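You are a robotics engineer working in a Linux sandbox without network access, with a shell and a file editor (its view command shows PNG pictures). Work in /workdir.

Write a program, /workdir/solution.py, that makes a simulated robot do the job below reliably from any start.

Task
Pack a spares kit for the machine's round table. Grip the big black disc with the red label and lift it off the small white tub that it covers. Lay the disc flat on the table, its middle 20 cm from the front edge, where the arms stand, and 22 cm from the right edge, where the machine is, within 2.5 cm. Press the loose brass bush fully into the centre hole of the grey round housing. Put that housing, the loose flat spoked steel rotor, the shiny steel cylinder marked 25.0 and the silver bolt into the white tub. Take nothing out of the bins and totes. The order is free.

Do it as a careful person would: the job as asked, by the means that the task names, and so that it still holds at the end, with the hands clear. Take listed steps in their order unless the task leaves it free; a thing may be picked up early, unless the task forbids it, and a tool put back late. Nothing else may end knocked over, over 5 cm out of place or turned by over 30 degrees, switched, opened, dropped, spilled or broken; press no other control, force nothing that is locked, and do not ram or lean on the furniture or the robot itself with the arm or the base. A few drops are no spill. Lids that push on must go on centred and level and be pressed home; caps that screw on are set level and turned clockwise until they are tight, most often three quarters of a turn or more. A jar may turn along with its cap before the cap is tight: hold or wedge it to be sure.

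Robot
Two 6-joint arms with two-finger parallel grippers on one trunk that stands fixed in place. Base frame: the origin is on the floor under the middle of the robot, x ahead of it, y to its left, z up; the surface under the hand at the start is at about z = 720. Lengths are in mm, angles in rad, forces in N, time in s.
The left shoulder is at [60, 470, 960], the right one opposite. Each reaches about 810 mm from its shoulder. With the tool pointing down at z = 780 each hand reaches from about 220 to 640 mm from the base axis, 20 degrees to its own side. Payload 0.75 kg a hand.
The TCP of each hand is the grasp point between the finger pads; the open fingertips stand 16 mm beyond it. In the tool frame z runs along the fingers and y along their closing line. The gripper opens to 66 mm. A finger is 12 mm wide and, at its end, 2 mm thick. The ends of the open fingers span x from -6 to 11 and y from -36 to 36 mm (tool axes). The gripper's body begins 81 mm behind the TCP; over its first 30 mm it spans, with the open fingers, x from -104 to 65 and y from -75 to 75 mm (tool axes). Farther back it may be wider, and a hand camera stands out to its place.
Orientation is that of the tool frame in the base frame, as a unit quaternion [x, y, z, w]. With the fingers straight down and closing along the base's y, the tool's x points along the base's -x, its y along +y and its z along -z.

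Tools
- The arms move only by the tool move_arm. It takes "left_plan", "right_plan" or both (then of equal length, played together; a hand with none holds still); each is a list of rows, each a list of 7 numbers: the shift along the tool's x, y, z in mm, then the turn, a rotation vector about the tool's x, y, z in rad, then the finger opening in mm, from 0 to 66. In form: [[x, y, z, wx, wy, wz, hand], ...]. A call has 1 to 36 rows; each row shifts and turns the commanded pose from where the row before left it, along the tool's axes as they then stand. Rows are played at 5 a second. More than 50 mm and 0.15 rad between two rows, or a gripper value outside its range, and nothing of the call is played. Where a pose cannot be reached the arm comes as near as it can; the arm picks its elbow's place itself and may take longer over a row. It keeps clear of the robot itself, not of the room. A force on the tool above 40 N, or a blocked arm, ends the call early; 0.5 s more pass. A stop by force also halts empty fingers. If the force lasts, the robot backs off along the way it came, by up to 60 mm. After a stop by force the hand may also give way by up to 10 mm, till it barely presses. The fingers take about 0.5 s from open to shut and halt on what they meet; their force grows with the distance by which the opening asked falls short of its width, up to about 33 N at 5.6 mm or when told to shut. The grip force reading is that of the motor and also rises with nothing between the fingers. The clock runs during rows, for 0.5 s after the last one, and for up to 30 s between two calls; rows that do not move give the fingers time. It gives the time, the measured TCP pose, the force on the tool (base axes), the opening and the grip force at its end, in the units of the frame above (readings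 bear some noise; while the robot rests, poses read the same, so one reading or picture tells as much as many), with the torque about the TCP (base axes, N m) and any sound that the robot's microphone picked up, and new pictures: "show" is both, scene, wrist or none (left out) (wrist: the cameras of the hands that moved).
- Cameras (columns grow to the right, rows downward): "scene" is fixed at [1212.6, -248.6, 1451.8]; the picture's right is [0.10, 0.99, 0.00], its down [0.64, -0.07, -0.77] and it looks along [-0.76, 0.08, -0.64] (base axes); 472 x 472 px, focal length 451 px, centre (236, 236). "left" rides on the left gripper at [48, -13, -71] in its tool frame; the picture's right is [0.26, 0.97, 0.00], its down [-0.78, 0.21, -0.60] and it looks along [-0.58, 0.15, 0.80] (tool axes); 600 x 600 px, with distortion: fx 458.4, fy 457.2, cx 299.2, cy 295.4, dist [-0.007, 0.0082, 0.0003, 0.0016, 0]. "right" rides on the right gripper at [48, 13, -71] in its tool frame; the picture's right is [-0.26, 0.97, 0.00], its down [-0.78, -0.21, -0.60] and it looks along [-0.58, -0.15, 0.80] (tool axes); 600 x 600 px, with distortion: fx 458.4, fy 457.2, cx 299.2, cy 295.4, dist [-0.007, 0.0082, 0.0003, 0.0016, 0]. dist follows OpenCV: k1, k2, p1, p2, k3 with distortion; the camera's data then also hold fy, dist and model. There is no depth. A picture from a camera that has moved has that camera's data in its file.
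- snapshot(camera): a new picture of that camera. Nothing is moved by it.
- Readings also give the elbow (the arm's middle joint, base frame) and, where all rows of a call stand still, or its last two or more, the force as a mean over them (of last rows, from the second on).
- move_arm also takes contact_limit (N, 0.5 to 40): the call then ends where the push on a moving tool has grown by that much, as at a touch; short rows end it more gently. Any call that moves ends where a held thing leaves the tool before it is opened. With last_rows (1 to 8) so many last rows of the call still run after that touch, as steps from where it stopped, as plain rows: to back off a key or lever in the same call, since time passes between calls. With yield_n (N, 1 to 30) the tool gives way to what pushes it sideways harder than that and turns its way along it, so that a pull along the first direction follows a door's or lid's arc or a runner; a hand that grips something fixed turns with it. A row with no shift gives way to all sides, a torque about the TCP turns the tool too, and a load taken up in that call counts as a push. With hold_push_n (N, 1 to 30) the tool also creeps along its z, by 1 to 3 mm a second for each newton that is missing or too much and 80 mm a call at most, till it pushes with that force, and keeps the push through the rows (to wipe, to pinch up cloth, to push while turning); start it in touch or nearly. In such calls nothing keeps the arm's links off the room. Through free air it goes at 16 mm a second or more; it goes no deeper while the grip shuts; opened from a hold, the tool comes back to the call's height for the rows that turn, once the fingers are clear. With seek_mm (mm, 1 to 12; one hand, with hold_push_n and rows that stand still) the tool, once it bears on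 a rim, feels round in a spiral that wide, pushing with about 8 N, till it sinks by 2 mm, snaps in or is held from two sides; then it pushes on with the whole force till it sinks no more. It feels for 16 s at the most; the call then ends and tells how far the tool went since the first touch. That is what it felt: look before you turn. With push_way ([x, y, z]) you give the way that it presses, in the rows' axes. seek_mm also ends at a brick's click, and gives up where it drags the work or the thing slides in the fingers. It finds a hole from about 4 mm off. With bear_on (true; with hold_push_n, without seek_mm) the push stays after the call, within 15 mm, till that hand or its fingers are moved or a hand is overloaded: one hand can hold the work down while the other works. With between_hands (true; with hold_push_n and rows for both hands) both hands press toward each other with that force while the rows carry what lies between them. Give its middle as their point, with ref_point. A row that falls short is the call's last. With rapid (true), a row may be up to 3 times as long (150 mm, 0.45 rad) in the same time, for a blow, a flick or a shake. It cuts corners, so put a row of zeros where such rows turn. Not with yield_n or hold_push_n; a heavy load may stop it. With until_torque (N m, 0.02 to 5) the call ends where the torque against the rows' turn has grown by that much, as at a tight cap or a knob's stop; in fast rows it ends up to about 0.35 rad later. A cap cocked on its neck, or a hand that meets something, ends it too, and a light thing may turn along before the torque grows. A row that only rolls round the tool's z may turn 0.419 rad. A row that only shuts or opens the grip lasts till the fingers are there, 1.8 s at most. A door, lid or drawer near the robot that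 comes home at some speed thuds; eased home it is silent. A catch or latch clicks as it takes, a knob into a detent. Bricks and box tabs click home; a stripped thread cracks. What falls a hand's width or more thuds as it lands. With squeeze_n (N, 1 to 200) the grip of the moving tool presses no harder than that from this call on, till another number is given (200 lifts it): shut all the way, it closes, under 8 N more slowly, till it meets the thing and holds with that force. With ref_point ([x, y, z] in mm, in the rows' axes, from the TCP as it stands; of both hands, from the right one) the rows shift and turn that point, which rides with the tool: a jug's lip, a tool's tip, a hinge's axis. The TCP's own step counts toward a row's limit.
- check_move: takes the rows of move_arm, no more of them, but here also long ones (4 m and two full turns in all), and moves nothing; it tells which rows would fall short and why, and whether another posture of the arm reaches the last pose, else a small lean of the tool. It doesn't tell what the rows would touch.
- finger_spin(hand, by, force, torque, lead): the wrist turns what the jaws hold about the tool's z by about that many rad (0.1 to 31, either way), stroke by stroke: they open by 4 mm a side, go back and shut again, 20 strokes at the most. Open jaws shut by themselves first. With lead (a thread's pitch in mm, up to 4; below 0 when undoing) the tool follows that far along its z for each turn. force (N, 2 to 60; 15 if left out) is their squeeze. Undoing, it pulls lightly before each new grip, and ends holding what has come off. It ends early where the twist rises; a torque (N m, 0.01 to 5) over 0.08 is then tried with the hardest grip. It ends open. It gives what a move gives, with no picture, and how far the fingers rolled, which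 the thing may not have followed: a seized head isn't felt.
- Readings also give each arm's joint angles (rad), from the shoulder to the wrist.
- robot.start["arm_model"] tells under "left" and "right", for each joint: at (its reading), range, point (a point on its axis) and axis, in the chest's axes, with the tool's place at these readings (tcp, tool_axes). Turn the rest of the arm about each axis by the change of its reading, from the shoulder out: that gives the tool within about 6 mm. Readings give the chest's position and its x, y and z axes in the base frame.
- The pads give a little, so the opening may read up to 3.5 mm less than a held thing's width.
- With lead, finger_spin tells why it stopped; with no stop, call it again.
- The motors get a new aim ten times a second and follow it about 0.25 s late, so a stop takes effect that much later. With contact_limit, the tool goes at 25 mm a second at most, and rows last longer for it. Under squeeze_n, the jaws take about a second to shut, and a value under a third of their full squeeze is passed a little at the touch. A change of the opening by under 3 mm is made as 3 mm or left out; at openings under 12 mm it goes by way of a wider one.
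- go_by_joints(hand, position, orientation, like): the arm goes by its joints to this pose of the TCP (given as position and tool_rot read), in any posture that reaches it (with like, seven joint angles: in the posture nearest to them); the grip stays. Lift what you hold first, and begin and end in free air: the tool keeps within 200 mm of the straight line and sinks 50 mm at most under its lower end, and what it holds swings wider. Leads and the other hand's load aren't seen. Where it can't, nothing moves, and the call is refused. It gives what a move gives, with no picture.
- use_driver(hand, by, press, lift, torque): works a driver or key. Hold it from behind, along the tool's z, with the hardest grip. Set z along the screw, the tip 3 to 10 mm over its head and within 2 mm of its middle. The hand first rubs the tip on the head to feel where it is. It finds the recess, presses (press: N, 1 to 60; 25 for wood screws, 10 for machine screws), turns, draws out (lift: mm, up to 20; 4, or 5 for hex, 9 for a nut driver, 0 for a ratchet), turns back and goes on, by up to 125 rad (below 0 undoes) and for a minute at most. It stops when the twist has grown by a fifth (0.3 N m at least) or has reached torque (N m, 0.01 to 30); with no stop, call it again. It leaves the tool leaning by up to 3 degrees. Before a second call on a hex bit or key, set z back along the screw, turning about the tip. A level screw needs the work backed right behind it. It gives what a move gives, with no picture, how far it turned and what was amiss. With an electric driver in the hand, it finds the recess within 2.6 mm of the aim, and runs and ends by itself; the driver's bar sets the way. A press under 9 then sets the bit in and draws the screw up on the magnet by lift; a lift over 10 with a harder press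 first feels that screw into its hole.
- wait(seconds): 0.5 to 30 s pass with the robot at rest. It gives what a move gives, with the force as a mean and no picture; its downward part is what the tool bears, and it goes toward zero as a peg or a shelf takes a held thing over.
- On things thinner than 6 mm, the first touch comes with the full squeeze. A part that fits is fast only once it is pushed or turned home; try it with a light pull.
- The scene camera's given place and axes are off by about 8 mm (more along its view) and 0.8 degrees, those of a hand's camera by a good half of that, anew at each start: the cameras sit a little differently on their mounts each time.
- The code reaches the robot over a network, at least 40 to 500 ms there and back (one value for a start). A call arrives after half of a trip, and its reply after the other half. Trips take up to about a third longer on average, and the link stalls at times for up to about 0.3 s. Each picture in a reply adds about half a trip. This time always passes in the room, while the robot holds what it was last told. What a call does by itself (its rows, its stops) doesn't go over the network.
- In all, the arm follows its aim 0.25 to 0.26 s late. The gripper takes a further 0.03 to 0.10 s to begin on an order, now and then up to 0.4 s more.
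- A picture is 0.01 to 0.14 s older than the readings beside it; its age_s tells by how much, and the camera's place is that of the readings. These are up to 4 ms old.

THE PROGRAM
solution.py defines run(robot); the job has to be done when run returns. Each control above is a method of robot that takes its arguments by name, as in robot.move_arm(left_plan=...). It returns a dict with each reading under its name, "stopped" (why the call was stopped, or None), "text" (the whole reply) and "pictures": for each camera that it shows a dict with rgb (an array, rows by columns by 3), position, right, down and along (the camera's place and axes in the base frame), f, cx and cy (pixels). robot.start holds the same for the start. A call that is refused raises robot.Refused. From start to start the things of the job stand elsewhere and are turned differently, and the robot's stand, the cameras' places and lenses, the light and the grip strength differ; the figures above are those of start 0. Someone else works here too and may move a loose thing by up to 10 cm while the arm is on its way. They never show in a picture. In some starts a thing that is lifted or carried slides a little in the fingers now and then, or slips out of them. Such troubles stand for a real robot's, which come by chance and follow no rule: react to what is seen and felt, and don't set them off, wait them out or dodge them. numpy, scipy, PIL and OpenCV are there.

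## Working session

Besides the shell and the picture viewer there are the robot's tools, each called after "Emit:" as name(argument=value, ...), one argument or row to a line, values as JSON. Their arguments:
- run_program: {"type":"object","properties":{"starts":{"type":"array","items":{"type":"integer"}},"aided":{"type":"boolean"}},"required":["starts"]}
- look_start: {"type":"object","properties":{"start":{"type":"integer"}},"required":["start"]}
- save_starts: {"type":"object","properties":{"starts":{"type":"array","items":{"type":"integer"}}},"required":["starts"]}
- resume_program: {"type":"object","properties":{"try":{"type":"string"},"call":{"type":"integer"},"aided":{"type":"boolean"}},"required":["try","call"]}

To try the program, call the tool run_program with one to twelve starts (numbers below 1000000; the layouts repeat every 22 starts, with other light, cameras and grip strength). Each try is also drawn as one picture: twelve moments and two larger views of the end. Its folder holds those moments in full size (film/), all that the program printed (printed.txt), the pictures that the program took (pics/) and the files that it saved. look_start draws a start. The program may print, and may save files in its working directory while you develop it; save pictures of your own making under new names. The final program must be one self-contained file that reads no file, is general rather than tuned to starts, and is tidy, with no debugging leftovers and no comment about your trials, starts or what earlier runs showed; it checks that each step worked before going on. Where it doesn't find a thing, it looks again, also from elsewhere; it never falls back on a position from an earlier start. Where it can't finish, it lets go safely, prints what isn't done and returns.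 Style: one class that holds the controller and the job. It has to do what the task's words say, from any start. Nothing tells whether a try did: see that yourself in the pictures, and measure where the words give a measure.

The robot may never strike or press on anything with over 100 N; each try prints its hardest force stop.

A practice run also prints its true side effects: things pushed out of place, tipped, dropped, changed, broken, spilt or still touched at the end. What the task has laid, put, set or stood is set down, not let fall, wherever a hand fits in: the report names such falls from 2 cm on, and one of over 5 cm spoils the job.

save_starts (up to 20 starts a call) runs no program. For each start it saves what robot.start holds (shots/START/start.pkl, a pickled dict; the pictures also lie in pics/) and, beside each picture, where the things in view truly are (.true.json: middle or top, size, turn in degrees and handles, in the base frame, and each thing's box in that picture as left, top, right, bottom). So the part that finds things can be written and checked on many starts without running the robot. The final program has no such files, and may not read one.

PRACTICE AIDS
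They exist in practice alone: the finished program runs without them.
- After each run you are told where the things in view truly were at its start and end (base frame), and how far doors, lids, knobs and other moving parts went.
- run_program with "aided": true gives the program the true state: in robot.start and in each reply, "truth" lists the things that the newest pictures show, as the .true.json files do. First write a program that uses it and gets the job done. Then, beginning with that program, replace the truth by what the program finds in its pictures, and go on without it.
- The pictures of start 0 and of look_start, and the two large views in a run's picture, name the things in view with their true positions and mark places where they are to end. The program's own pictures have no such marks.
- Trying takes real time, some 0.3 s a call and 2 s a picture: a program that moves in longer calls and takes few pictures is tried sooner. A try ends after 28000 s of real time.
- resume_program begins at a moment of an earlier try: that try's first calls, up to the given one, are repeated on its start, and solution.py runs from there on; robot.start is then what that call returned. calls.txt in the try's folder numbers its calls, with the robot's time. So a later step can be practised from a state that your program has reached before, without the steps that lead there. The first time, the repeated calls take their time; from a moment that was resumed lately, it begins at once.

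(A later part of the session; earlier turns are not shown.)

```bash
cd /workdir && grep -n "^\[5[0-9]\]\|^\[6[0-9]\]\|^\[7[0-5]\]" runs/049_start446/out.txt | cut -c1-260; cat src/h_job.py
```

```text
52:[50]   mv l t 160.1 to [459. 108. 765.] err [-0.6  0.1 -1.9] D 522 F [-7.4, 5.6, -2.3] gap 38.1  
53:[51]   see bush [458.5 109.2 720.2] yaw -0 fit 0.76 view 1.00 truth ([449.0, 110.0, 726.0], 720.0, -90.0, 0)
54:[51]       -> [458.9 108.7 720.2]
55:[52]   mv l t 162.4 to [459. 108. 766.] err [-0.1  0.5 -3.4] D 521 F [1.1, -0.3, -2.9] gap 38.1  
56:[53]   mv l t 164.2 to [459. 108. 766.] err [-0.9  1.  -0.1] D 521 F [-1.7, 0.9, -1.2] gap 38.1  
57:[54]   mv l t 166.5 to [460. 107. 746.] err [-0.3 -0.2  0.7] D 522 F [10.8, -10.2, -1.8] gap 38.1  
58:[57]   mv l t 171.2 to [460. 108. 761.] err [-1.4  0.2 -0.5] D 520 F [7.1, -6.6, -1.8] gap 19.2 bush 
59:[58]   mv l t 175.4 to [379.  73. 807.] err [-1.6  0.3 -0.4] D 494 F [-4.2, 5.5, -2.5] gap 19.2 bush 
60:[59]   see bush [375.3  75.3 781.1] yaw -0 fit 0.96 view 0.76 truth ([367.0, 77.0, 786.0], 780.0, -99.0, 0)
61:[59]   see housing [377.8  73.6 720. ] yaw -0 fit 0.89 view 0.78 truth ([368.0, 76.0, 735.0], 720.0, 104.0, 0)
62:[59]       -> [377.8  73.9 720. ]
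63:[59] rel [-2.5  1.8 61.2]
64:[60]   mv l t 178.5 to [380.  71. 781.] err [-0.3  0.7  2.4] D 494 F [-7.5, 9.7, -0.3] gap 19.2 bush 
65:[61]   see bush [378.7  73.4 757.5] yaw 0 fit 0.92 view 0.76 truth ([370.0, 75.0, 764.0], 757.0, -99.0, 0)
66:[61]   see housing [377.5  74.  719.9] yaw -0 fit 0.87 view 0.69 truth ([368.0, 76.0, 735.0], 720.0, 104.0, 0)
67:[61]       -> [377.6  74.1 720. ]
68:[61] rel [ 1.2 -0.6 37.6]
69:[62]   mv l t 182.5 to [380.  71. 768.] err [ 0.2 -0.   0.6] D 493 F [-3.8, 3.5, -2.4] gap 19.2 bush 
70:[63]   press 4.0 [380.1  71.4 768.4] [6.6, -9.8, 10.7]
71:[65]   see bush [377.4  73.9 744.4] yaw -0 fit 0.82 view 0.75 truth ([369.0, 74.0, 748.0], 741.0, -99.0, 2)
72:[65]   see housing [377.5  74.  720.2] yaw -0 fit 0.84 view 0.56 truth ([368.0, 75.0, 735.0], 720.0, 105.0, 0)
73:[65]       -> [377.6  74.  720.1]
74:[65] rel [-0.2 -0.  24.3]
75:[66]   press 16.0 [377.7  74.3 763.7] [1.3, -1.6, 14.1]
76:[68]   see bush [374.   77.9 741.8] yaw -0 fit 0.57 view 0.75 truth ([368.0, 76.0, 746.0], 735.0, -99.0, 21)
77:[68]   see housing [378.1  73.9 720.1] yaw -0 fit 0.87 view 0.51 truth ([368.0, 76.0, 735.0], 720.0, 105.0, 0)
78:[68]       -> [378.1  74.  720. ]
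79:[68] rel [-4.1  4.  21.8]
80:[69]   mv l t 193.7 to [382.  70. 777.] err [0.2 1.  0.3] D 496 F [-1.8, 4.4, -3.2] gap 19.2 bush 
81:[70]   see bush [377.9  75.1 757.2] yaw -0 fit 0.76 view 0.75 truth ([372.0, 73.0, 760.0], 748.0, -99.0, 22)
82:[70]   see housing NONE truth ([373.0, 72.0, 748.0], 733.0, 105.0, 0)
83:[71]   mv l t 196.6 to [382.  71. 802.] err [ 1.2 -1.3  0.7] D 498 F [8.4, -9.0, -1.1] gap 19.2 bush 
84:[72]   mv l t 201.0 to [264. 141. 915.] err [-0.3  0.3 -3.1] D 492 F [4.7, -6.5, 0.2] gap 19.2 bush 
85:[73]   see housing NONE truth ([267.0, -387.0, 33.0], 0.0, -59.0, 96)
86:[74]   mv l t 205.1 to [201.  49. 944.] err [-0.4 -0.1  1. ] D 510 F [-0.4, 0.1, -0.8] gap 19.2 bush 
87:[75]   see housing NONE truth ([384.0, -1250.0, 15.0], -7.0, 144.0, 159)

    # ------------------------------------------------------------ handling

    def holder(self, kind):
        return next((arm for arm in self.arms.values() if arm.held and arm.held.kind == kind), None)

    def close_in(self, grip, kind):
        """Brings the open fingers before a thing, aiming anew by sight. False if it has been moved."""
        arm, rot, planned = grip.arm, grip.rot, self.things[kind]

        def stays():
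            thing = self.things[kind]
            return span(planned.base, thing.base) < 15 and (kind != "bolt" or abs(wrap(thing.yaw - planned.yaw)) < 0.2)

        def view_before(distance):
            self.travel(arm, grip_place(self.things[kind], rot) - distance * rot[:, 2], rot)
            return self.take_view(arm)

        self.set_opening(arm, GRIPS[kind].opening)
        if kind != "disc" and not self.spot(kind, view_before(75.0 if kind == "bolt" else 90.0), 130.0):
            self.find(kind)
        near = 70.0 if kind == "disc" else headroom(kind, rot)
        if stays() and kind != "bolt" and not self.confirm(kind, view_before(near)):
            self.find(kind)
        self.set_opening(arm, GRIPS[kind].opening)
        return stays()

    def lower(self, arm, p, rot):
        """Goes slowly to a pose among things, and fails if something is in the way."""
        self.move(arm, (p, rot), step=12.0, free=False)
        if span(arm.p, p) > 2 or not -3 < arm.p[2] - p[2] < 1.5:
            self.move(arm, (p, rot), free=False)
        if span(arm.p, p) > 4 or abs(arm.p[2] - p[2]) > 6.5:
            raise Setback(f"something is in the way of the {arm.hand} hand")

    def shut_on(self, arm, thing, lean, tilt=(0, 0, 0)):
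        self.set_opening(arm, 0.0)
        self.play(arm, [arm.command] * 2)
        rot = turn(tilt).T @ arm.rot
        offset = (thing.base - arm.p) @ rot
        if thing.kind != "tub":
            offset[1] = 0.0
        arm.held = Record(kind=thing.kind, lean=lean, offset=offset, axis=heading(thing.yaw) @ rot,
                          corners=(corners_of(thing) - arm.p) @ rot, borne=False, lifted=False)
        self.check_hold(arm)

    def check_hold(self, arm):
        if not grips(arm):
            raise Setback(f"the {arm.held.kind} is not between the fingers")

    def forget_hold(self, arm):
        """Takes it that the held thing now stands below where it was in the hand."""
        held, base, arm.held = arm.held, at_height(foot_of(arm), 0), None
        covers = held.kind == "disc" and ("tub" not in self.things or span(base, self.things["tub"].base) < 30)
        self.things[held.kind] = set_at(self.things[held.kind], base + covers * COVER_HEIGHT * UP,
                                        bearing(arm.rot @ held.axis))

    def take(self, kind, onward):
        """Picks a thing up with a grip that suits what comes next, and returns the arm."""
        if self.holder(kind):
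            return self.holder(kind)
        self.empty_hands()
        for _ in range(5):
            grip = self.plan_grip(kind, onward)
            if grip is None:
                self.beyond_grip = kind
                raise Setback(f"no hand gets at the {kind}")
            self.log('grip', kind, grip.arm.hand, 'lean', np.degrees(grip.lean), 'yaw', np.degrees(tool_yaw(grip.rot)), 'cost', grip.cost, 'draw', grip.draw.path[-1] - grip.draw.path[0], grip.draw.blockers)
            if self.things[kind].level > TABLE:
                self.lane = np.array([[x, y, SHAPES[kind].radius + 6, 0] for x, y, _ in grip.draw.path])
            if grip.draw.blockers:
                self.stop_over(grip.draw.blockers[0])
            elif self.close_in(grip, kind):
                break
        else:
            raise Setback(f"the {kind} doesn't keep its place")
        arm, rot, thing = grip.arm, grip.rot, self.things[kind]
        p = grip_place(thing, rot) - self.deeper.get(kind, 0.0) * UP
        before = p - headroom(kind, rot) * rot[:, 2]
        if np.linalg.norm(arm.p - before) > 25:
            self.travel(arm, before - 15 * rot[:, 2], rot)
        self.settle(arm, before, rot)
        self.lower(arm, p, rot)
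        self.shut_on(arm, thing, grip.lean)
        self.lift(arm, grip.draw.path[-1] - grip.draw.path[0])
        return arm

    def lift(self, arm, shift):
        """Slides the gripped thing by shift, and lifts it there. The disc draws the tub along."""
        thing, p, rot = self.things[arm.held.kind], arm.p + shift, arm.rot
        if thing.level == TABLE + COVER_HEIGHT:
            tub = self.things.get("tub", Record(kind="tub", yaw=0.0))
            self.tub_home = at_height(thing.base, 0) if self.tub_home is None else self.tub_home
            self.things["tub"] = set_at(tub, at_height(thing.base + shift, 0))
        if shift.any():
            self.move(arm, (p, rot), step=8.0, free=False)
        arm.held.borne = True
        for _ in range(2):
            if not arm.held.lifted:
                self.move(arm, (p + 14 * UP, rot), step=10.0)
                arm.held.lifted = arm.p[2] > p[2] + 6
        self.check_hold(arm)
        if not arm.held.lifted:
            raise Setback(f"the {thing.kind} doesn't come up")

    def bring_down(self, arm, path, rot):
        """Takes the held thing's foot over to a path and down along it; returns how far above the end it stays."""
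        places = np.array(path) - rot @ arm.held.offset
        self.travel(arm, places[0], rot)
        self.settle(arm, places[0], rot)
        self.check_hold(arm)
        self.move(arm, *[(p, rot) for p in places[1:-1]], (places[-1] - 2 * UP, rot), step=12.0, free=False)
        self.check_hold(arm)
        return arm.p[2] - places[-1][2]

    def put_down(self, arm, base, rot):
        """Sets the held thing down on the table, lets go and draws the fingers clear."""
        kind = arm.held.kind
        try:
            if self.bring_down(arm, [base + 20 * UP, base], rot) > overlap(kind) + 4:
                raise Setback(f"the {kind} has met something on its way down")
        except Setback:
            if kind != "disc" and grips(arm) and span(foot_of(arm), base) < 20:
                self.clutter = np.vstack([self.clutter, [*base[:2], SHAPES[kind].radius, CLUTTER_HEIGHT]])
            raise
        self.let_go(arm, GRIPS[kind].opening, 45.0)

    def let_go(self, arm, opening, rise):
        self.forget_hold(arm)
        self.play(arm, [led_pose(arm, arm.q, 0)])
        self.set_opening(arm, opening)
        if arm.gap < opening - 2.5:  # fingers that are spread against two walls would take them along
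            self.set_opening(arm, arm.gap - 3)
        self.move(arm, (arm.p + rise * UP, arm.rot), step=15.0, free=False)

    def stop_over(self, kind, takers=()):
        """Sets a thing down at a free place where one of these arms, or else either, reaches it easily."""
        takers = takers or self.arms.values()
        arm = self.take(kind, lambda arm, lean: self.plan_stopover(arm, lean, kind, takers))
        pose = self.plan_stopover(arm, arm.held.lean, kind, takers)
        if pose is None:
            raise Setback(f"there is no room for the {kind}")
        self.log('stopover', kind, pose.base)
        self.put_down(arm, pose.base, pose.rot)

    def empty_hands(self):
        for arm in self.arms.values():
            if arm.held:
                self.stop_over(arm.held.kind)

    def move_tub(self, base, yaw):
        """Takes the tub by a wall to another place: it is lifted while it is empty, and slid after that."""
        tub = self.things["tub"]
        poses = self.plan_pinch(tub, set_at(tub, base, yaw))
        if poses is None:
            raise Setback("no hand gets at the tub")
        here, there = poses
        arm = here.arm
        self.log('pinch', arm.hand, np.degrees(here.lean), np.degrees(tool_yaw(here.rot)), tub.base, '->', base)
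        self.set_opening(arm, GRIPS["tub"].opening)
        self.travel(arm, here.p + 45 * UP, here.rot)
        if not self.confirm("tub", self.take_view(arm)):
            self.find("tub")
            raise Setback("the tub has been moved")
        p = here.p + self.things["tub"].base - tub.base
        self.settle(arm, p + 25 * UP, here.rot)
        self.lower(arm, p, here.rot)
        self.shut_on(arm, self.things["tub"], here.lean)
        if self.packed:
            self.move(arm, (there.p, there.rot), step=8.0, free=False)
            self.let_go(arm, GRIPS["tub"].opening, 45.0)
        else:
            arm.held.borne = arm.held.lifted = True
            self.put_down(arm, base, there.rot)
        self.find("tub")

    def shift_tub(self):
        """Moves the tub to a free place nearby where it can be filled."""
        tub = self.things["tub"]
        places, costs = self.free_places("tub", 88)
        costs += np.linalg.norm(places - tub.base, axis=1) / 30
        costs += np.min([strain(arm, places + 215 * UP) for arm in self.arms.values()], 0)
        for base in places[np.argsort(costs)[:30]]:
            if self.packers(set_at(tub, base)) and self.plan_pinch(tub, set_at(tub, base)):
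                self.move_tub(base, tub.yaw)
                return

    def make_room(self, kind):
        """Moves the nearest neighbour away from a thing that the fingers don't get round, if that can help."""
        self.find(kind)
        thing = self.things[kind]
        gaps = {other: beside(thing.base[None], columns_of(t)).min() for other, t in self.things.items()
                if other != kind}
        nearest = min(gaps, key=gaps.get)
        self.log('make room', kind, gaps)
        if gaps[nearest] > 75 or nearest in ("disc", "tub") and not self.uncovered or any(
                self.stance(arm, thing, lean, GRIPS[kind].opening) for arm in self.arms.values() for lean in LEANS[:5]):
            self.wedged.add(kind)
            return
        self.lane = np.array([[*thing.base[:2], 55, 0]])
        if nearest == "tub":
            self.shift_tub()
        else:
            self.stop_over(nearest)
        self.lane = self.lane[:0]

    # ------------------------------------------------------------ the job

    def right_disc(self, disc):
        """Takes up a disc that lies askew, turns it level and carries it high over to its place."""
        grip = self.plan_righting(disc)
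        draw = grip and self.plan_draw(grip, "disc")
        if not draw:
            raise Setback("no hand gets at the disc")
        arm, rot = grip.arm, grip.rot
        self.log('righting', arm.hand, np.degrees(grip.lean), np.degrees(tool_yaw(rot)), np.degrees(disc.tilt), draw.path[-1] - draw.path[0], draw.blockers)
        self.set_opening(arm, GRIPS["disc"].opening)
        self.travel(arm, grip.p - 70 * rot[:, 2], rot)
        seen = refine(self.take_view(arm), "disc", disc.base, 0.0, 6, 6, disc.tilt, DISC_CONTOUR + DISC_FACE)
        self.log('close', seen.base - disc.base, np.degrees(seen.tilt - disc.tilt), seen.fit, seen.in_view)
        base = seen.base if seen.fit > 0.6 else disc.base
        self.settle(arm, grip.p + base - disc.base - 20 * rot[:, 2], rot)
        self.lower(arm, grip.p + base - disc.base, rot)
        self.shut_on(arm, set_at(disc, base), grip.lean, disc.tilt)
        self.lift(arm, draw.path[-1] - draw.path[0])
        height = max(OVER_TUB - (grip.upright @ arm.held.offset)[2], arm.p[2] - TABLE)
        self.move(arm, (at_height(arm.p, height), grip.upright), step=10.0)
        rot = (self.plan_laying(arm, grip.lean) or arm).rot
        self.travel(arm, self.goal + OVER_TUB * UP - rot @ arm.held.offset, rot)

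    def measure_disc(self):
        """Whether the disc is at its place. Seeing it from where the front edge was seen ties the two together."""
        self.find("disc")
        if not self.uncovered:
            self.confirm("disc", self.view_from(self.arms["right"], *FRONT_VIEWS[0]))
        self.place_goal()
        return self.disc_is_laid()

    def disc_is_laid(self):
        """Whether the disc has been set down at its place; one that has fallen there is laid anew."""
< truncated lines 277-293 >
...    if not self.disc_is_laid():
            arm = self.take("disc", self.plan_laying)
            self.put_down(arm, self.goal, (self.plan_laying(arm, arm.held.lean) or arm).rot)
            self.fallen = False
        self.lane = self.lane[:0]
        if not self.measure_disc():
            raise Setback("the disc lies off its place")
        self.find("tub")
        self.tub_yaw = self.things["tub"].yaw if self.tub_yaw is None else self.tub_yaw
        self.uncovered = True
        pushed, self.wedged = self.wedged & set(self.things), set()
        for kind in pushed:
            self.find(kind)

    def see_bush(self, arm):
        """Sees where the held bush and the housing truly are, and whether the one sticks in the other."""
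        view = self.take_view(arm)
        self.check_hold(arm)
        bush = trace(view, "bush", foot_of(arm), 0.0, 9.0)
        self.log_seen("bush", bush, view)
        if bush:
            arm.held.offset = (bush.base - arm.p) @ arm.rot
        foot = foot_of(arm)
        view.load = [(corners_of(set_at(self.things["bush"], foot)) - arm.p) @ arm.rot]
        self.place_view(view)
        if foot[2] > TABLE + SEAT + 12:
            hanging = trace(view, "housing", foot - (SEAT + 3) * UP, 0.0, 5.0)
            standing = trace(view, "housing", self.things["housing"].base, 0.0, 14.0)
            if hanging and foot[2] - hanging.base[2] < SEAT + 8 and not (standing and standing.fit > hanging.fit):
                self.log('HANGING', foot - hanging.base)
                self.things["housing"] = set_at(self.things["housing"], at_height(foot, 0))
                return True
        if not self.confirm("housing", view):
            self.move(arm, (arm.p + 25 * UP, arm.rot), step=15.0, free=False)
            self.find("housing")
            raise Setback("the housing has been moved")
        foot, housing = foot_of(arm), self.things["housing"].base
        self.log('rel', foot - housing)
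        return foot[2] - housing[2] < SEAT + 3.3 and span(foot, housing) < 1.5

    def move_bush(self, arm, rot, height, step):
        """Takes the bush's foot so high over the hole, aiming off by as much as a push draws the hand aside."""
        foot = self.things["housing"].base + arm.held.aim + (SHAPES["housing"].top + height) * UP
        self.move(arm, (foot - rot @ arm.held.offset, rot), step=step, free=height > 5)

    def touch_bush(self, arm, rot):
        """Sets the bush lightly on the housing; whether it stands on the hole. If not, the aim is corrected.

        That it stands there tells how far it is from the camera, better than its size does.
        """
        self.move_bush(arm, rot, 0.0, 3.0)
        height = max(self.press(arm, 4.0), 0) - 0.5
        if self.see_bush(arm):
            return True
        foot, hole = foot_of(arm), self.things["housing"].base + SHAPES["housing"].top * UP
        if span(foot, hole) < 0.8:
            return True
        sight = foot + SHAPES["bush"].top * UP - camera_pose(arm, arm.q)[0]
        foot += sight * np.clip(hole[2] + height - foot[2], -2.5, 2.5) / sight[2]
        arm.held.offset = (foot - arm.p) @ arm.rot
        self.log('miss', (foot - hole) @ turn(bearing(hole - arm.shoulder) * UP), 'aim', arm.held.aim)
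        miss = (foot - hole) * [1, 1, 0] - 0.3 * heading(bearing(hole - arm.shoulder))
        if np.linalg.norm(miss) > 1.3:
            arm.held.aim = np.clip(arm.held.aim - 0.4 * miss, -3, 3)
        return np.linalg.norm(miss) <= 1.3

    def push_bush(self, arm, rot):
        """Whether the bush comes to stick in the hole: it is seen to have sunk, or it lifts the housing."""
        forces = list(ENTRY_PUSHES)
        for _ in range(12):
            if self.touch_bush(arm, rot):
                self.press(arm, forces.pop(0))
                if self.see_bush(arm):
                    return True
            self.move_bush(arm, rot, 13.0, 12.0)
            if self.see_bush(arm):
                self.move_bush(arm, rot, -2.0, 3.0)
                self.press(arm, 10.0)
                return True
            if not forces:
                break
        return False

    def enter_bush(self):
        """Takes the bush and pushes it into the hole as far as the fingers let it."""
        for kind in ("bush", "housing"):
            if kind not in self.things:
                self.find(kind)
        for _ in range(2):
            if not self.holder("bush") and not self.plan_grip("bush", self.plan_insertion):
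                takers = [arm for arm in self.arms.values()
                          if self.stance(arm, self.things["bush"], LEANS[2], GRIPS["bush"].opening)]
                self.stop_over("housing" if takers else "bush", takers)
        arm = self.take("bush", self.plan_insertion)
        pose = self.plan_insertion(arm, arm.held.lean)
        if pose:
            arm.held.aim = 0.9 * heading(bearing(pose.p - arm.shoulder))
            self.travel(arm, pose.p + 45 * UP, pose.rot)
            self.see_bush(arm)
            self.move_bush(arm, pose.rot, 14.0, 12.0)
            self.see_bush(arm)
        if not (pose and self.push_bush(arm, pose.rot)):
            self.stop_over("bush")
            raise Setback("the bush doesn't enter the hole")
        self.let_go(arm, GRIPS["bush"].width + 2.5, 16.0)
        del self.things["bush"]
        self.things["bushed housing"] = Record(**{**vars(self.things.pop("housing")), "kind": "bushed housing"})
        self.presser = pose

    def press_bush(self):
        """Presses the bush home with the fingertips, until it is heard to snap in and its flange is seen down."""
        kind = "bushed housing"
        if self.presser is None:
            self.enter_bush()
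        else:
            self.empty_hands()
            self.find(kind)
            if not self.plan_pressing():
                self.stop_over(kind)
            self.presser = self.plan_pressing() or self.presser
            if not self.close_in(self.presser, kind):
                raise Setback("the housing has been moved")
        arm, rot = self.presser.arm, self.presser.rot
        for force in PRESSES:
            p = self.things[kind].base + (SEAT + SHAPES["bush"].top + 1) * UP - rot @ (TIP + [3, 0, 0])
            self.set_opening(arm, 12.0)
            self.move(arm, (p + 10 * UP, rot), (p, rot), step=5.0, free=False)
            self.press(arm, force)
            self.log('top press', arm.p - p)
            if arm.gap > 15:
                self.set_opening(arm, GRIPS["bush"].width + 2.5)
            self.move(arm, (p + 25 * UP, rot), step=15.0, free=False)
            self.set_opening(arm, OPEN)
            view = self.take_view(arm)
            if not self.confirm(kind, view):
                raise Setback("the housing has been moved")
            proud = flange_gap(view, self.things[kind].base)
            self.log('proud', proud, self.snapped, self.robot.truth.get('bush', {}).get('foot_top_z'))
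            if proud is not None and (proud < 1.6 if self.snapped else proud < 0.6 and force == PRESSES[-1]):
                return
        raise Setback("the bush is not seen to be home")

    def ready_tub(self):
        """Draws the tub nearer if no arm reaches all over its floor."""
        if not self.packers(self.things["tub"]):
            self.shift_tub()
        if not self.packers(self.things["tub"]):
            raise Setback("the tub is out of reach")

    def sight_tub(self, arm, rot):
        """Brings the held thing over the tub, so far back that its rim shows if the arm reaches there."""
        above = at_height(self.things["tub"].base, OVER_TUB) - rot @ arm.held.offset
        places = [above - back * heading(tool_yaw(rot)) for back in (28, 14, 0, -14)]
        self.travel(arm, min(places, key=lambda p: max(np.linalg.norm(p - 200 * rot[:, 2] - arm.shoulder), 578)), rot)
        if not self.confirm("tub", self.take_view(arm)):
            self.find("tub")

    def pack(self, kind):
        """Puts a thing into the tub."""
        def onward(arm, lean):
            return self.plan_packing(arm, lean, kind, self.things["tub"])

        if kind in self.packed:
            return
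        holder = self.holder(kind)
        if holder and not onward(holder, holder.held.lean):
            self.stop_over(kind, self.packers(self.things["tub"]))
        if not self.holder(kind):
            self.empty_hands()
            self.ready_tub()
            if kind not in self.things:
                self.find(kind)
            for _ in range(2):
                if not self.plan_grip(kind, onward):
                    self.stop_over(kind, self.packers(self.things["tub"]))
        arm = self.take(kind, onward)
        pose = onward(arm, arm.held.lean)
        if pose:
            self.sight_tub(arm, tool_down(tool_yaw(pose.rot), pose.lean))
            pose = onward(arm, arm.held.lean)
        if pose is None:
            raise Setback("the tub has been moved out of reach")
        short = self.bring_down(arm, pose.path, pose.rot)
        self.log('short', short)
        if pose.path[-1][2] + short + SHAPES[kind].top > TABLE + SHAPES["tub"].top + 5:
            raise Setback(f"the {kind} has met something on its way into the tub")
        self.let_go(arm, GRIPS[kind].width + (7 if kind == "bolt" else 5), TABLE + 95 - pose.path[-1][2] - short)
        if not self.lies_in_tub(kind, let_go_there=True):
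            raise Setback(f"the {kind} has come down beside the tub")
        self.bolt_side = pose.side

    def lies_in_tub(self, kind, let_go_there=False):
        """Whether a look into the tub shows a thing; one let go in there may be hidden, if it isn't beside it."""
        view, tub = self.find("tub"), self.things["tub"]
        middle = at_height(tub.base, LAYOUT[kind][-1][2])
        if kind == "bolt":
            seen = find_bolt(view, middle, 45.0, lambda points: within(tub, points) > 9, 0.6)
        else:
            seen = detect(view, kind, middle, 40.0)
        self.log('in tub', kind, seen and (seen.base - tub.base) @ turn(tub.yaw * UP), seen and seen.fit)
        if seen is None and let_go_there:
            self.spot(kind, view, 200.0)
        if seen or let_go_there and within(tub, self.things[kind].base) > 0:
            self.packed[kind] = self.things.pop(kind)
        return kind in self.packed

    def return_tub(self):
        """Slides the tub back to where it stood."""
        for _ in range(3):
            tub = self.things["tub"]
            turned = wrap(tub.yaw - self.tub_yaw, np.pi / 2)
            if span(tub.base, self.tub_home) < 25 and abs(turned) < 0.3:
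                return
            self.move_tub(self.tub_home, tub.yaw - turned)
        raise Setback("the tub is not back at its place")

    def find_lost(self, kind, carried):
        """Looks for a thing that has left the fingers. Lost over the tub and not seen outside it, it lies in it."""
        def inset():
            return within(self.things["tub"], self.things[kind].base)

        if kind == "disc":
            self.fallen = True
            if carried and self.tub_yaw is None:  # it may have spun the unseen tub, which is then set square
                self.tub_yaw = bearing(self.front.normal)
        elif not (carried and kind in LAYOUT and self.uncovered and inset() > -30):
            self.find(kind)
        elif not self.lies_in_tub(kind) and (not self.seek(kind) or inset() > 0):
            self.packed[kind] = self.things.pop(kind)

    def recover(self):
        """After a setback: draws the hands up, looks for what has been lost, and makes room where it lacked."""
        for arm in self.arms.values():
            if arm.parked:
                continue
            lost = arm.held.kind if arm.held and not (arm.held.lifted and grips(arm)) else None
            carried = lost and arm.held.lifted
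            if lost:
                arm.strength *= 0.95 if grips(arm) and lost != "tub" else 1.0
                if lost in self.deeper and not carried:
                    self.deeper[lost] = min(self.deeper[lost] + 2.5, 5.0)
                self.forget_hold(arm)
                self.play(arm, [led_pose(arm, arm.q, 0)])
            if arm.held is None and arm.opening == 0:
                self.set_opening(arm, min(arm.gap + 12, OPEN))
            height = max(arm.p[2], min(arm.p[2] + 50, TABLE + 100))
            cramped = arm.cramped
            with suppress(Setback):
                self.move(arm, (np.r_[arm.p[:2], height], arm.rot), step=15.0, free=False)
            if cramped or arm.cramped:
                self.go_to_joints(arm, np.r_[arm.q[0], EASY_POSTURE])
                arm.cramped = False
            if lost:
                self.find_lost(lost, carried)
        kind, self.beyond_grip = self.beyond_grip, None
        if kind in self.things:
            self.make_room(kind)

    def attempt(self, step, *arguments):
        """Whether a step of the job gets done within a few tries."""
        for _ in range(ATTEMPTS):
            try:
                if self.upset:
                    self.recover()
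                step(*arguments)
                self.upset = False
                return True
            except (Setback, self.robot.Refused) as setback:
                print(f"Setback: {setback}")
                self.log('SETBACK', setback)
                self.upset = True
        return False

    def withdraw(self):
        """Sets down whatever is still held, at a free place or else just where it is, and takes both hands away."""
        with suppress(Setback):
            self.empty_hands()
        for arm in self.arms.values():
            if arm.held:
                with suppress(Setback):
                    self.move(arm, (arm.p - (foot_of(arm)[2] - TABLE) * UP, arm.rot), step=8.0, free=False)
                self.let_go(arm, GRIPS[arm.held.kind].opening, 70.0)
        for arm in self.arms.values():
            self.set_opening(arm, OPEN)
            self.park(arm)

    def work(self):
        """Does the job step by step, and prints what is left undone."""
        surveyed = self.attempt(self.survey)
        laid = surveyed and self.attempt(self.lay_disc)
        pressed = surveyed and self.attempt(self.press_bush)
        *lower, topmost = LAYOUT
        for kind in lower * 2 + [topmost]:
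            if self.uncovered and kind not in self.packed and (self.presser or kind != "bushed housing"):
                self.attempt(self.pack, kind)
        done = {"laying the disc": laid, "pressing the bush home": pressed,
                **{f"packing the {kind}": kind in self.packed for kind in LAYOUT}}
        if self.uncovered:
            done["putting the tub back"] = self.attempt(self.return_tub)
            done["laying the disc"] = self.attempt(self.lay_disc)
        done["clearing the hands"] = self.attempt(self.withdraw)
        undone = [name for name in done if not done[name]]
        print("Not done: " + ", ".join(undone) if undone else "The kit is packed.")


def run(robot):
    KitPacker(robot).work()
```

```bash
cd /workdir && ls runs/049_start446 runs/049_start446/pics | head -60; sed -n 55,76p runs/049_start446/calls.txt | cut -c1-400
```

```text
runs/049_start446:
calls.txt
film
film.png
log.pkl
out.txt
pics
printed.txt
solution.py
views.pkl

runs/049_start446/pics:
000_left.json
000_left.png
000_right.json
000_right.png
000_scene.json
000_scene.png
006_right.json
006_right.png
009_right.json
009_right.png
011_right.json
011_right.png
014_right.json
014_right.png
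016_right.json
016_right.png
020_left.json
020_left.png
023_left.json
023_left.png
026_left.json
026_left.png
029_left.json
029_left.png
035_right.json
035_right.png
054_right.json
054_right.png
058_right.json
058_right.png
061_right.json
061_right.png
066_left.json
066_left.png
068_left.json
068_left.png
078_left.json
078_left.png
080_left.json
080_left.png
085_left.json
085_left.png
088_left.json
088_left.png
090_left.json
090_left.png
094_left.json
094_left.png
55 167.9 s move_arm
56 168.9 s move_arm
57 171.2 s move_arm
58 175.4 s move_arm
59 175.5 s snapshot
60 178.5 s move_arm
61 178.7 s snapshot
62 182.5 s move_arm
63 185.5 s move_arm
64 186.6 s move_arm
65 186.7 s snapshot
66 190.1 s move_arm
67 191.1 s move_arm
68 191.3 s snapshot
69 193.7 s move_arm
70 193.8 s snapshot
71 196.6 s move_arm
72 201.0 s move_arm
73 201.1 s snapshot
74 205.1 s move_arm
75 205.2 s snapshot
76 209.1 s move_arm
```

```bash
cd /workdir && sed -n 1,140p src/a_geometry.py; ls runs/049_start446/pics | sed -n 44,70p
```

```text
"""Packs a spares kit: uncovers the tub, presses the bush into the housing and fills the tub.

The arms are soft and their readings are off by degrees, so everything is measured with the
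hand cameras. The fingers' outline tells where a camera sits on its hand, the round parts on
the table tell the errors of the joints, and each grip is aimed anew from close by.
Lengths are in mm and angles in rad, in the base frame.
"""
from contextlib import suppress
from itertools import product
from types import SimpleNamespace as Record

import cv2
import numpy as np
from scipy.spatial.transform import Rotation

HANDS = ("left", "right")
JOINTS = [0, 1, 3, 4, 5, 6]
UP = np.array([0.0, 0.0, 1.0])
TABLE = 720.0
OPEN = 66.0
SEAT = 16.0  # how high the foot of the bush is over the table when it is pressed home

# A finger in the tool frame: the middle of its end, half its width and its thickness there,
# and by how much its near, far, inner and outer sides flare per mm behind the end.
TIP = np.array([3.3, 0.0, 17.0])
TIP_HALF, TIP_THICK = 5.0, 1.55
FLARE_NEAR, FLARE_FAR, FLARE_IN, FLARE_OUT = 0.206, 0.349, 0.093, 0.424


# ---------------------------------------------------------------- geometry

def turn(vector):
    return cv2.Rodrigues(np.asarray(vector, float))[0]


def turn_vector(matrix):
    return Rotation.from_matrix(matrix).as_rotvec()


def nearest_rotation(axes):
    return Rotation.from_matrix(np.array(axes).T).as_matrix()


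def skew(v):
    return np.array([[0, -v[2], v[1]], [v[2], 0, -v[0]], [-v[1], v[0], 0]])


def heading(angle):
    """Level unit vector(s) at this angle from the x axis."""
    return np.stack([np.cos(angle), np.sin(angle), np.zeros_like(angle)], -1)


def bearing(vector):
    return float(np.arctan2(vector[1], vector[0]))


def wrap(angle, period=2 * np.pi):
    return (angle + period / 2) % period - period / 2


def span(a, b):
    """Level distance between two points."""
    return float(np.hypot(a[0] - b[0], a[1] - b[1]))


def at_height(point, height):
    return np.array([point[0], point[1], TABLE + height])


def tool_down(yaw, lean=0.0, roll=0.0):
    """Fingers down and the camera facing yaw, the tips swung ahead by lean and to the left by roll."""
    return turn(yaw * UP) @ turn([roll, 0, 0]) @ turn([0, -lean, 0]) @ np.diag([-1.0, 1.0, -1.0])


def tool_yaw(rot):
    return bearing(np.cross(rot[:, 1], UP))


def forward(arm, q):
    """Position and axes of the tool at these joint angles, and the Jacobian."""
    rot, shift, axes, points = np.eye(3), np.zeros(3), [], []
    for axis, point, angle in zip(arm.axes, arm.points, q - arm.q_model):
        axes.append(rot @ axis)
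        points.append(rot @ point + shift)
        step = turn(axis * angle)
        shift, rot = shift + rot @ (point - step @ point), rot @ step
    p = rot @ arm.p_model + shift
    axes = np.array(axes)
    return p, rot @ arm.rot_model, np.vstack([np.cross(axes, p - np.array(points)).T, axes.T])


def inverse(arm, p, rot, q):
    """Joint angles near q that give this tool pose, or None."""
    weight = np.array([1, 1, 1, 200, 200, 200.0])
    for _ in range(40):
        p_now, rot_now, jac = forward(arm, q)
        error = np.r_[p - p_now, turn_vector(rot @ rot_now.T)] * weight
        if np.abs(error).max() < 0.01:
            return q
        jac = jac * weight[:, None]
        step = jac.T @ np.linalg.solve(jac @ jac.T + 4 * np.eye(6), error)
        q = q + step * min(1.0, 0.3 / np.abs(step).max())
    return None


def true_pose(arm, q):
    """Where the tool truly is when the joints read q, and the Jacobian."""
    p, rot, jac = forward(arm, q + arm.errors[:6])
    return p + arm.errors[6:9], rot, jac


def true_joints(arm, p, rot, q):
    """The joint readings near q at which the tool truly has this pose, or None."""
    q = inverse(arm, p - arm.errors[6:9], rot, q + arm.errors[:6])
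    if q is not None:
        q = q - arm.errors[:6]
        if np.all((q > arm.limits[0] + 0.05) & (q < arm.limits[1] - 0.05)) and q[2] > 0.55:
            return q
    return None


def camera_pose(arm, q):
    """A hand camera's true place and axes. Its tilt is about the fingertips, which fix its place."""
    p, rot, _ = true_pose(arm, q)
    tilt = turn(arm.errors[9:])
    return p + rot @ (TIP + tilt @ (arm.camera_p - TIP)), rot @ tilt @ arm.camera_rot


def sight_of(arm, q, point):
    """A point in a camera's frame, and how that changes with the arm's errors and the point's x and y."""
    p, rot, jac = true_pose(arm, q)
    eye, eye_rot = camera_pose(arm, q)
    motion = np.c_[jac[:3] - skew(point - p) @ jac[3:], np.eye(3), -skew(point - p - rot @ TIP) @ rot]
    return (point - eye) @ eye_rot, -eye_rot.T @ motion, eye_rot[:2].T


def read_pose(reply, hand):
    return np.array(reply[hand + "_position"]), Rotation.from_quat(reply[hand + "_tool_rot"]).as_matrix()


088_left.png
090_left.json
090_left.png
094_left.json
094_left.png
096_left.json
096_left.png
099_left.json
099_left.png
101_left.json
101_left.png
103_left.json
103_left.png
106_left.json
106_left.png
109_left.json
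109_left.png
113_left.json
113_left.png
115_left.json
115_left.png
117_left.json
117_left.png
119_left.json
119_left.png
128_left.json
128_left.png
```

```bash
cd /workdir && cat src/e_control.py
```

```text
# ---------------------------------------------------------------- the robot and the job

# By how much a joint's command has to lead it to move it backward and forward: a fixed part and
# a part per mm of the level lever from the joint to the tool. It also gives way per N mm of load.
LEADS = np.outer([-1, 1], [2.3, 0, 0, 2.7, 3.8, 2.5]) * 1e-3
LEVER_LEADS = np.array([[0, -85, -45, 0, 0, 0], [0, -8, 0, 0, 0, 0]]) * 1e-6
GIVE = np.array([0, 3.8, 3.0, 35.0, 35.0, 0]) * 1e-6
# Spread of an arm's errors: its joints' zeros, the place of its foot and the tilt of its camera.
ERROR_SPREAD = np.array([0.06] * 6 + [10.0] * 3 + [0.007] * 3)
JOINT_NOISE = 0.002
STRAY = 18.0  # a thing that is seen farther than this from its place has been moved
STRENGTH = 13300.0  # the moment in N mm that a shoulder lifts
EASY_POSTURE = [0.2, 1.45, 0.0, 1.5, 0.0]  # of the joints after the first: the hand is high and points down

# Places of a camera from which the table is surveyed, with the hand's yaw and lean in degrees.
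SURVEY = {
    "right": [((320, -430, 1120), 0, -25), ((280, -220, 1120), 10, -20), ((300, -120, 1060), 50, -10),
              ((480, -300, 1040), 110, -10), ((500, -370, 930), 155, 25)],
    "left": [((280, 80, 1100), -30, -15), ((300, 120, 1020), 10, 0), ((420, 300, 1060), -90, -10),
             ((290, 300, 1120), -10, -20)],
}
FRONT_VIEWS = [((500, -370, 930), 155, 25), ((520, -420, 920), 165, 20), ((470, -300, 900), 150, 25)]
RIGHT_VIEWS = [((320, -430, 1120), 0, -25), ((420, -380, 1040), -70, -10), ((380, -450, 1060), -30, -20)]

# How things are gripped: the height of the fingertips over the foot, the width there, the
# opening to come with, and the weight in N.
GRIPS = {
    "disc": Record(low=47.0, width=24.0, opening=46.0, weight=4.5),
    "bush": Record(low=8.0, width=21.0, opening=38.0, weight=0.0),
    "housing": Record(low=11.0, width=48.0, opening=OPEN, weight=0.8),
    "bushed housing": Record(low=11.0, width=48.0, opening=OPEN, weight=0.8),
    "cylinder": Record(low=12.0, width=48.0, opening=OPEN, weight=3.0),
    "rotor": Record(low=2.5, width=54.0, opening=OPEN, weight=0.6),
    "bolt": Record(low=2.0, width=10.0, opening=28.0, weight=0.4),
    "tub": Record(low=46.0, width=4.0, opening=22.0, weight=0.0),
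}
PAD = TIP - [0, 0, 4]
LEANS = np.radians([0, 5, 10, 15, 20, 26, 32, 38, -8, -16])
TURNS = np.radians(np.arange(-105, 106, 15))

# The tub's contents in the order of packing. Each comes down by way of these places in the tub:
# along, across and the height of its foot. Sliding down opposite walls, two just fit side by side.
LAYOUT = {
    "bolt": [(12, 35, 73), (14, 37, 3.5)],
    "cylinder": [(-19, 2, 73), (-28, 3, 30), (-30, 3, 3.5)],
    "bushed housing": [(19, -3, 73), (31, -4, 34), (28.5, -4, 3.5)],
    "rotor": [(-19, 0, 73), (-20, 0, 28.5)],
}
TUB_LEAN, PRESS_LEAN, BOLT_ROLL = np.radians([10.5, 10.5, 15])
TUB_WALL = 55.0
OVER_TUB = 76.0  # the height at which a thing's foot is clear of the tub
ENTRY_PUSHES, PRESSES = (16.0, 21.0, 24.0), (27.0, 31.0, 33.0, 35.0)
ATTEMPTS = 9
COVER_HEIGHT, FROM_FRONT, FROM_RIGHT = 25.0, 200.0, 220.0


def led_pose(arm, q, way, push=0.0):
    """The command that brings the joints to q; way is -1 to 1 as each moves backward or forward.

    It bears what the hand holds, and pushes down with so many N more.
    """
    levers = forward(arm, q)[2][2]
    load = GRIPS[arm.held.kind].weight if arm.held and arm.held.borne else 0.0
    back, forth = arm.leads + LEVER_LEADS * np.abs(levers) + (load - push) * GIVE * levers
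    return forward(arm, q + (back + forth) / 2 + way * np.maximum(forth - back, 0) / 2)[:2]


def grip_place(thing, rot):
    """Where the TCP is when it grips a thing with these axes."""
    lean = np.arccos(-rot[2, 2])
    pad = thing.base + (GRIPS[thing.kind].low + 4 * np.cos(lean) + 5 * np.sin(lean)) * UP
    if thing.kind == "bolt":
        pad = pad - 6 * heading(thing.yaw)
    return pad - rot @ PAD


def overlap(kind):
    """How far the fingertips reach below the highest point of a gripped thing."""
    return (56.0 if kind == "disc" else 30.0 if "housing" in kind else SHAPES[kind].top) - GRIPS[kind].low


def headroom(kind, rot):
    """From how far back along the fingers a thing is approached, so that they begin clear of its top."""
    return max(overlap(kind) + 8, 20) / -rot[2, 2]


def foot_of(arm):
    """Where the middle of the held thing's foot is."""
    return arm.p + arm.rot @ arm.held.offset


def grips(arm):
    """Whether the fingers stand as far apart as the held thing is wide."""
    return abs(arm.gap + 1 - GRIPS[arm.held.kind].width) < min(5, GRIPS[arm.held.kind].width * 0.6)


def within(tub, points):
    """How far points lie inside the walls of a tub."""
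    return TUB_WALL - np.abs((points - tub.base) @ turn(tub.yaw * UP))[..., :2].max(-1)


def set_at(thing, base, yaw=None):
    """A thing as it would be at another place."""
    return Record(**{**vars(thing), "base": base, "level": base[2], "mark": None,
                     "yaw": thing.yaw if yaw is None else yaw})


class Setback(Exception):
    """A step didn't work as planned."""


class KitPacker:
    """The controller of both arms, and the job."""

    def __init__(self, robot):
        self.robot = robot
        self.arms = {hand: self.make_arm(hand) for hand in HANDS}
        self.things, self.packed, self.shots = {}, {}, []
        self.fixtures, self.clutter, self.lane = np.array([PLATFORM]), np.zeros((0, 4)), np.zeros((0, 4))
        self.front = self.right = self.goal = self.tub_home = self.tub_yaw = self.bolt_side = None
        self.uncovered = self.upset = self.snapped = self.fallen = False
        self.presser = self.beyond_grip = None
        self.wedged = set()  # things that no hand gets at; the tub may push them aside
        self.deeper = {"bolt": 0.0, "rotor": 0.0}  # low things are gripped lower down after a miss
        self.take_readings(robot.start)

    def make_arm(self, hand):
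        start = self.robot.start
        model, picture = start["arm_model"][hand], start["pictures"][hand]
        chest, axes = np.array(start["chest position"]), np.array(model["axis"])[JOINTS]
        p, rot = read_pose(start, hand)
        camera_rot = nearest_rotation([picture["right"], picture["down"], picture["along"]])
        points = np.array(model["point"])[JOINTS] + chest
        return Record(hand=hand, axes=axes / np.linalg.norm(axes, axis=1, keepdims=True), points=points,
                      shoulder=points[1], q_model=np.array(model["at"])[JOINTS], p_model=chest + model["tcp"],
                      rot_model=nearest_rotation(model["tool_axes"]), limits=np.array(model["range"])[JOINTS].T,
                      camera_p=(picture["position"] - p) @ rot, camera_rot=rot.T @ camera_rot,
                      errors=np.zeros(12), leads=LEADS.copy(), strength=STRENGTH, command=(p, rot),
                      opening=OPEN, held=None, parked=False, cramped=False)

    # ------------------------------------------------------------ moving

    def take_readings(self, reply):
        self.reply = reply
        self.snapped |= "snap" in str(reply.get("heard"))
        for hand, arm in self.arms.items():
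            q = np.array(reply[hand + "_joint angles"])[JOINTS]
            exact = inverse(arm, *read_pose(reply, hand), q)
            arm.q = q if exact is None else exact
            arm.gap = reply[hand + "_finger_gap"]
            arm.p, arm.rot, _ = true_pose(arm, arm.q)

    def play(self, arm, commands):
        """Plays the rows that take the commanded pose through these poses."""
        rows = []
        for p, rot in commands:
            p_from, rot_from = arm.command
            swing = turn_vector(rot_from.T @ rot)
            count = int(max(np.linalg.norm(p - p_from) / 48, np.linalg.norm(swing) / 0.145)) + 1
            for k in range(count):
                shift = (p - p_from) @ rot_from @ turn(swing * k / count)
                rows.append([*(np.r_[shift, swing] / count).tolist(), float(arm.opening)])
            arm.command = p, rot
        for first in range(0, len(rows), 36):
            self.take_readings(self.robot.move_arm(**{arm.hand + "_plan": rows[first:first + 36]}))
            reason, arm.cramped = self.reply["stopped"], "out of reach" in self.reply["text"]
            if reason or arm.cramped:
                arm.command = read_pose(self.reply, arm.hand)
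                self.go_to_joints(arm, arm.q)
                raise Setback(f"the {arm.hand} arm was {reason or 'short of its pose'}")

    def go_to_joints(self, arm, q):
        """Gives the commanded pose outright, which also makes it known."""
        p, rot = led_pose(arm, q, 0)
        self.take_readings(self.robot.go_by_joints(
            hand=arm.hand, position=p.tolist(), orientation=Rotation.from_matrix(rot).as_quat().tolist(),
            like=np.insert(q, 2, 0.0).tolist()))
        arm.command = read_pose(self.reply, arm.hand) if self.reply["stopped"] else (p, rot)

    def move(self, arm, *goals, step=35.0, free=True):
        """Takes the true tool along straight lines through these poses.

        Each joint's command leads it by as much as its friction takes, and slackens at the end.
        In free air, what a joint then still lacks is added to its lead.
        """
        start, q, way, commands = (arm.p, arm.rot), arm.q, np.zeros(6), []
        for goal in goals:
            swing = max(np.linalg.norm(turn_vector(start[1].T @ goal[1])), abs(tool_yaw(goal[1]) - tool_yaw(start[1])))
            count = int(1.5 * max(np.linalg.norm(goal[0] - start[0]) / step, swing / 0.13)) + 2
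            for share in np.sin(np.arange(1, count + 1) / count * np.pi / 2) ** 2:
                q_next = true_joints(arm, *between(*start, *goal, share), q)
                if q_next is None:
                    arm.cramped = True
                    raise Setback(f"the {arm.hand} arm can't reach that far")
                way = np.clip(way + (q_next - q) / 0.0005, -1, 1)
                for q in np.linspace(q, q_next, int(np.abs(q_next - q).max() / 0.17) + 2)[1:]:
                    commands.append(led_pose(arm, q, way))
            start = goal
        arm.parked = False
        self.play(arm, commands + commands[-1:] * 2 + [led_pose(arm, q, 0)] * 2)
        self.log_move(arm, goals[-1], q, way)
        if free:
            arm.leads += np.array([way < -0.9, way > 0.9]) * np.clip(0.5 * (q - arm.q), -0.01, 0.01)
            arm.leads = np.clip(arm.leads, LEADS - 0.014, LEADS + 0.014)

    def settle(self, arm, p, rot):
        """Corrects a pose in free air until it is reached."""
        for _ in range(3):
            if np.linalg.norm(arm.p - p) > 2.5 or np.linalg.norm(turn_vector(arm.rot.T @ rot)) > 0.03:
                self.move(arm, (p, rot))

    def press(self, arm, force):
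        """Pushes straight down by loading just the joints that bear the push, and slackens again.

        Returns by how much the tool comes up in that.
        """
        way = -np.sign(forward(arm, arm.q)[2][2]) * [0, 1, 1, 0, 0, 0]
        with suppress(Setback):
            self.play(arm, [led_pose(arm, arm.q, way, force * min(k / 6, 1)) for k in range(12)])
        self.log('  press', force, arm.p, self.reply[arm.hand + '_contact_force'])
        lowest = arm.p[2]
        self.play(arm, [led_pose(arm, arm.q, 0)] * 2)
        return arm.p[2] - lowest

    def travel(self, arm, p, rot):
        """Goes to a pose in free air, no higher than it takes to pass over what lies between."""
        for other in self.arms.values():
            if other is not arm:
                self.park(other)
        self.pass_over(arm, p, rot)

    def pass_over(self, arm, p, rot):
        points, margin, stair = hand_points(arm.opening), 25.0, FAR
        if arm.held:
            points, stair = np.vstack([hand_points(arm.gap), arm.held.corners]), 20.0
            margin = 10.0 + 1.5 * GRIPS[arm.held.kind].weight
        columns = np.vstack([self.obstacles(), self.clutter, [0, 0, FAR, 0]])
        poses = [between(arm.p, arm.rot, p, rot, share) for share in np.linspace(0, 1, int(span(p, arm.p) / 15) + 8)]
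        needs = []
        for place, axes in poses:
            offsets = points @ axes.T
            heights = TABLE + margin + columns[:, 3] - offsets[:, 2:]
            needs.append(heights[beside(place + offsets, columns) < margin].max())
        needs = np.maximum(np.maximum(needs[:-1], needs[1:]), min(p[2], arm.p[2]))
        needs = np.minimum(np.maximum.accumulate(needs), np.maximum.accumulate(needs[::-1])[::-1])
        levels = np.r_[arm.p[2], needs.max() - (needs.max() - needs) // stair * stair, p[2]]
        corners = []
        for k, (place, axes) in enumerate(poses):
            before, after = levels[k:k + 2]
            heights = [after] * int(after > before + 1) if k == 0 else [before] * int(before > after + 1) \
                if k == len(poses) - 1 else [before, after] * int(before != after)
            corners += [(np.r_[place[:2], height], axes) for height in heights]
        self.move(arm, *corners, (p, rot), step=22.0 if arm.held else 35.0)

    def park(self, arm):
        if not arm.parked:
            side = np.sign(arm.shoulder[1])
            self.pass_over(arm, np.array([300, 420 * side, 1000]), tool_down(-0.2 * side))
            arm.parked = True

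    def set_opening(self, arm, opening):
        if opening != arm.opening and arm.held is None:
            arm.opening = opening
            self.play(arm, [arm.command] * 3)
```

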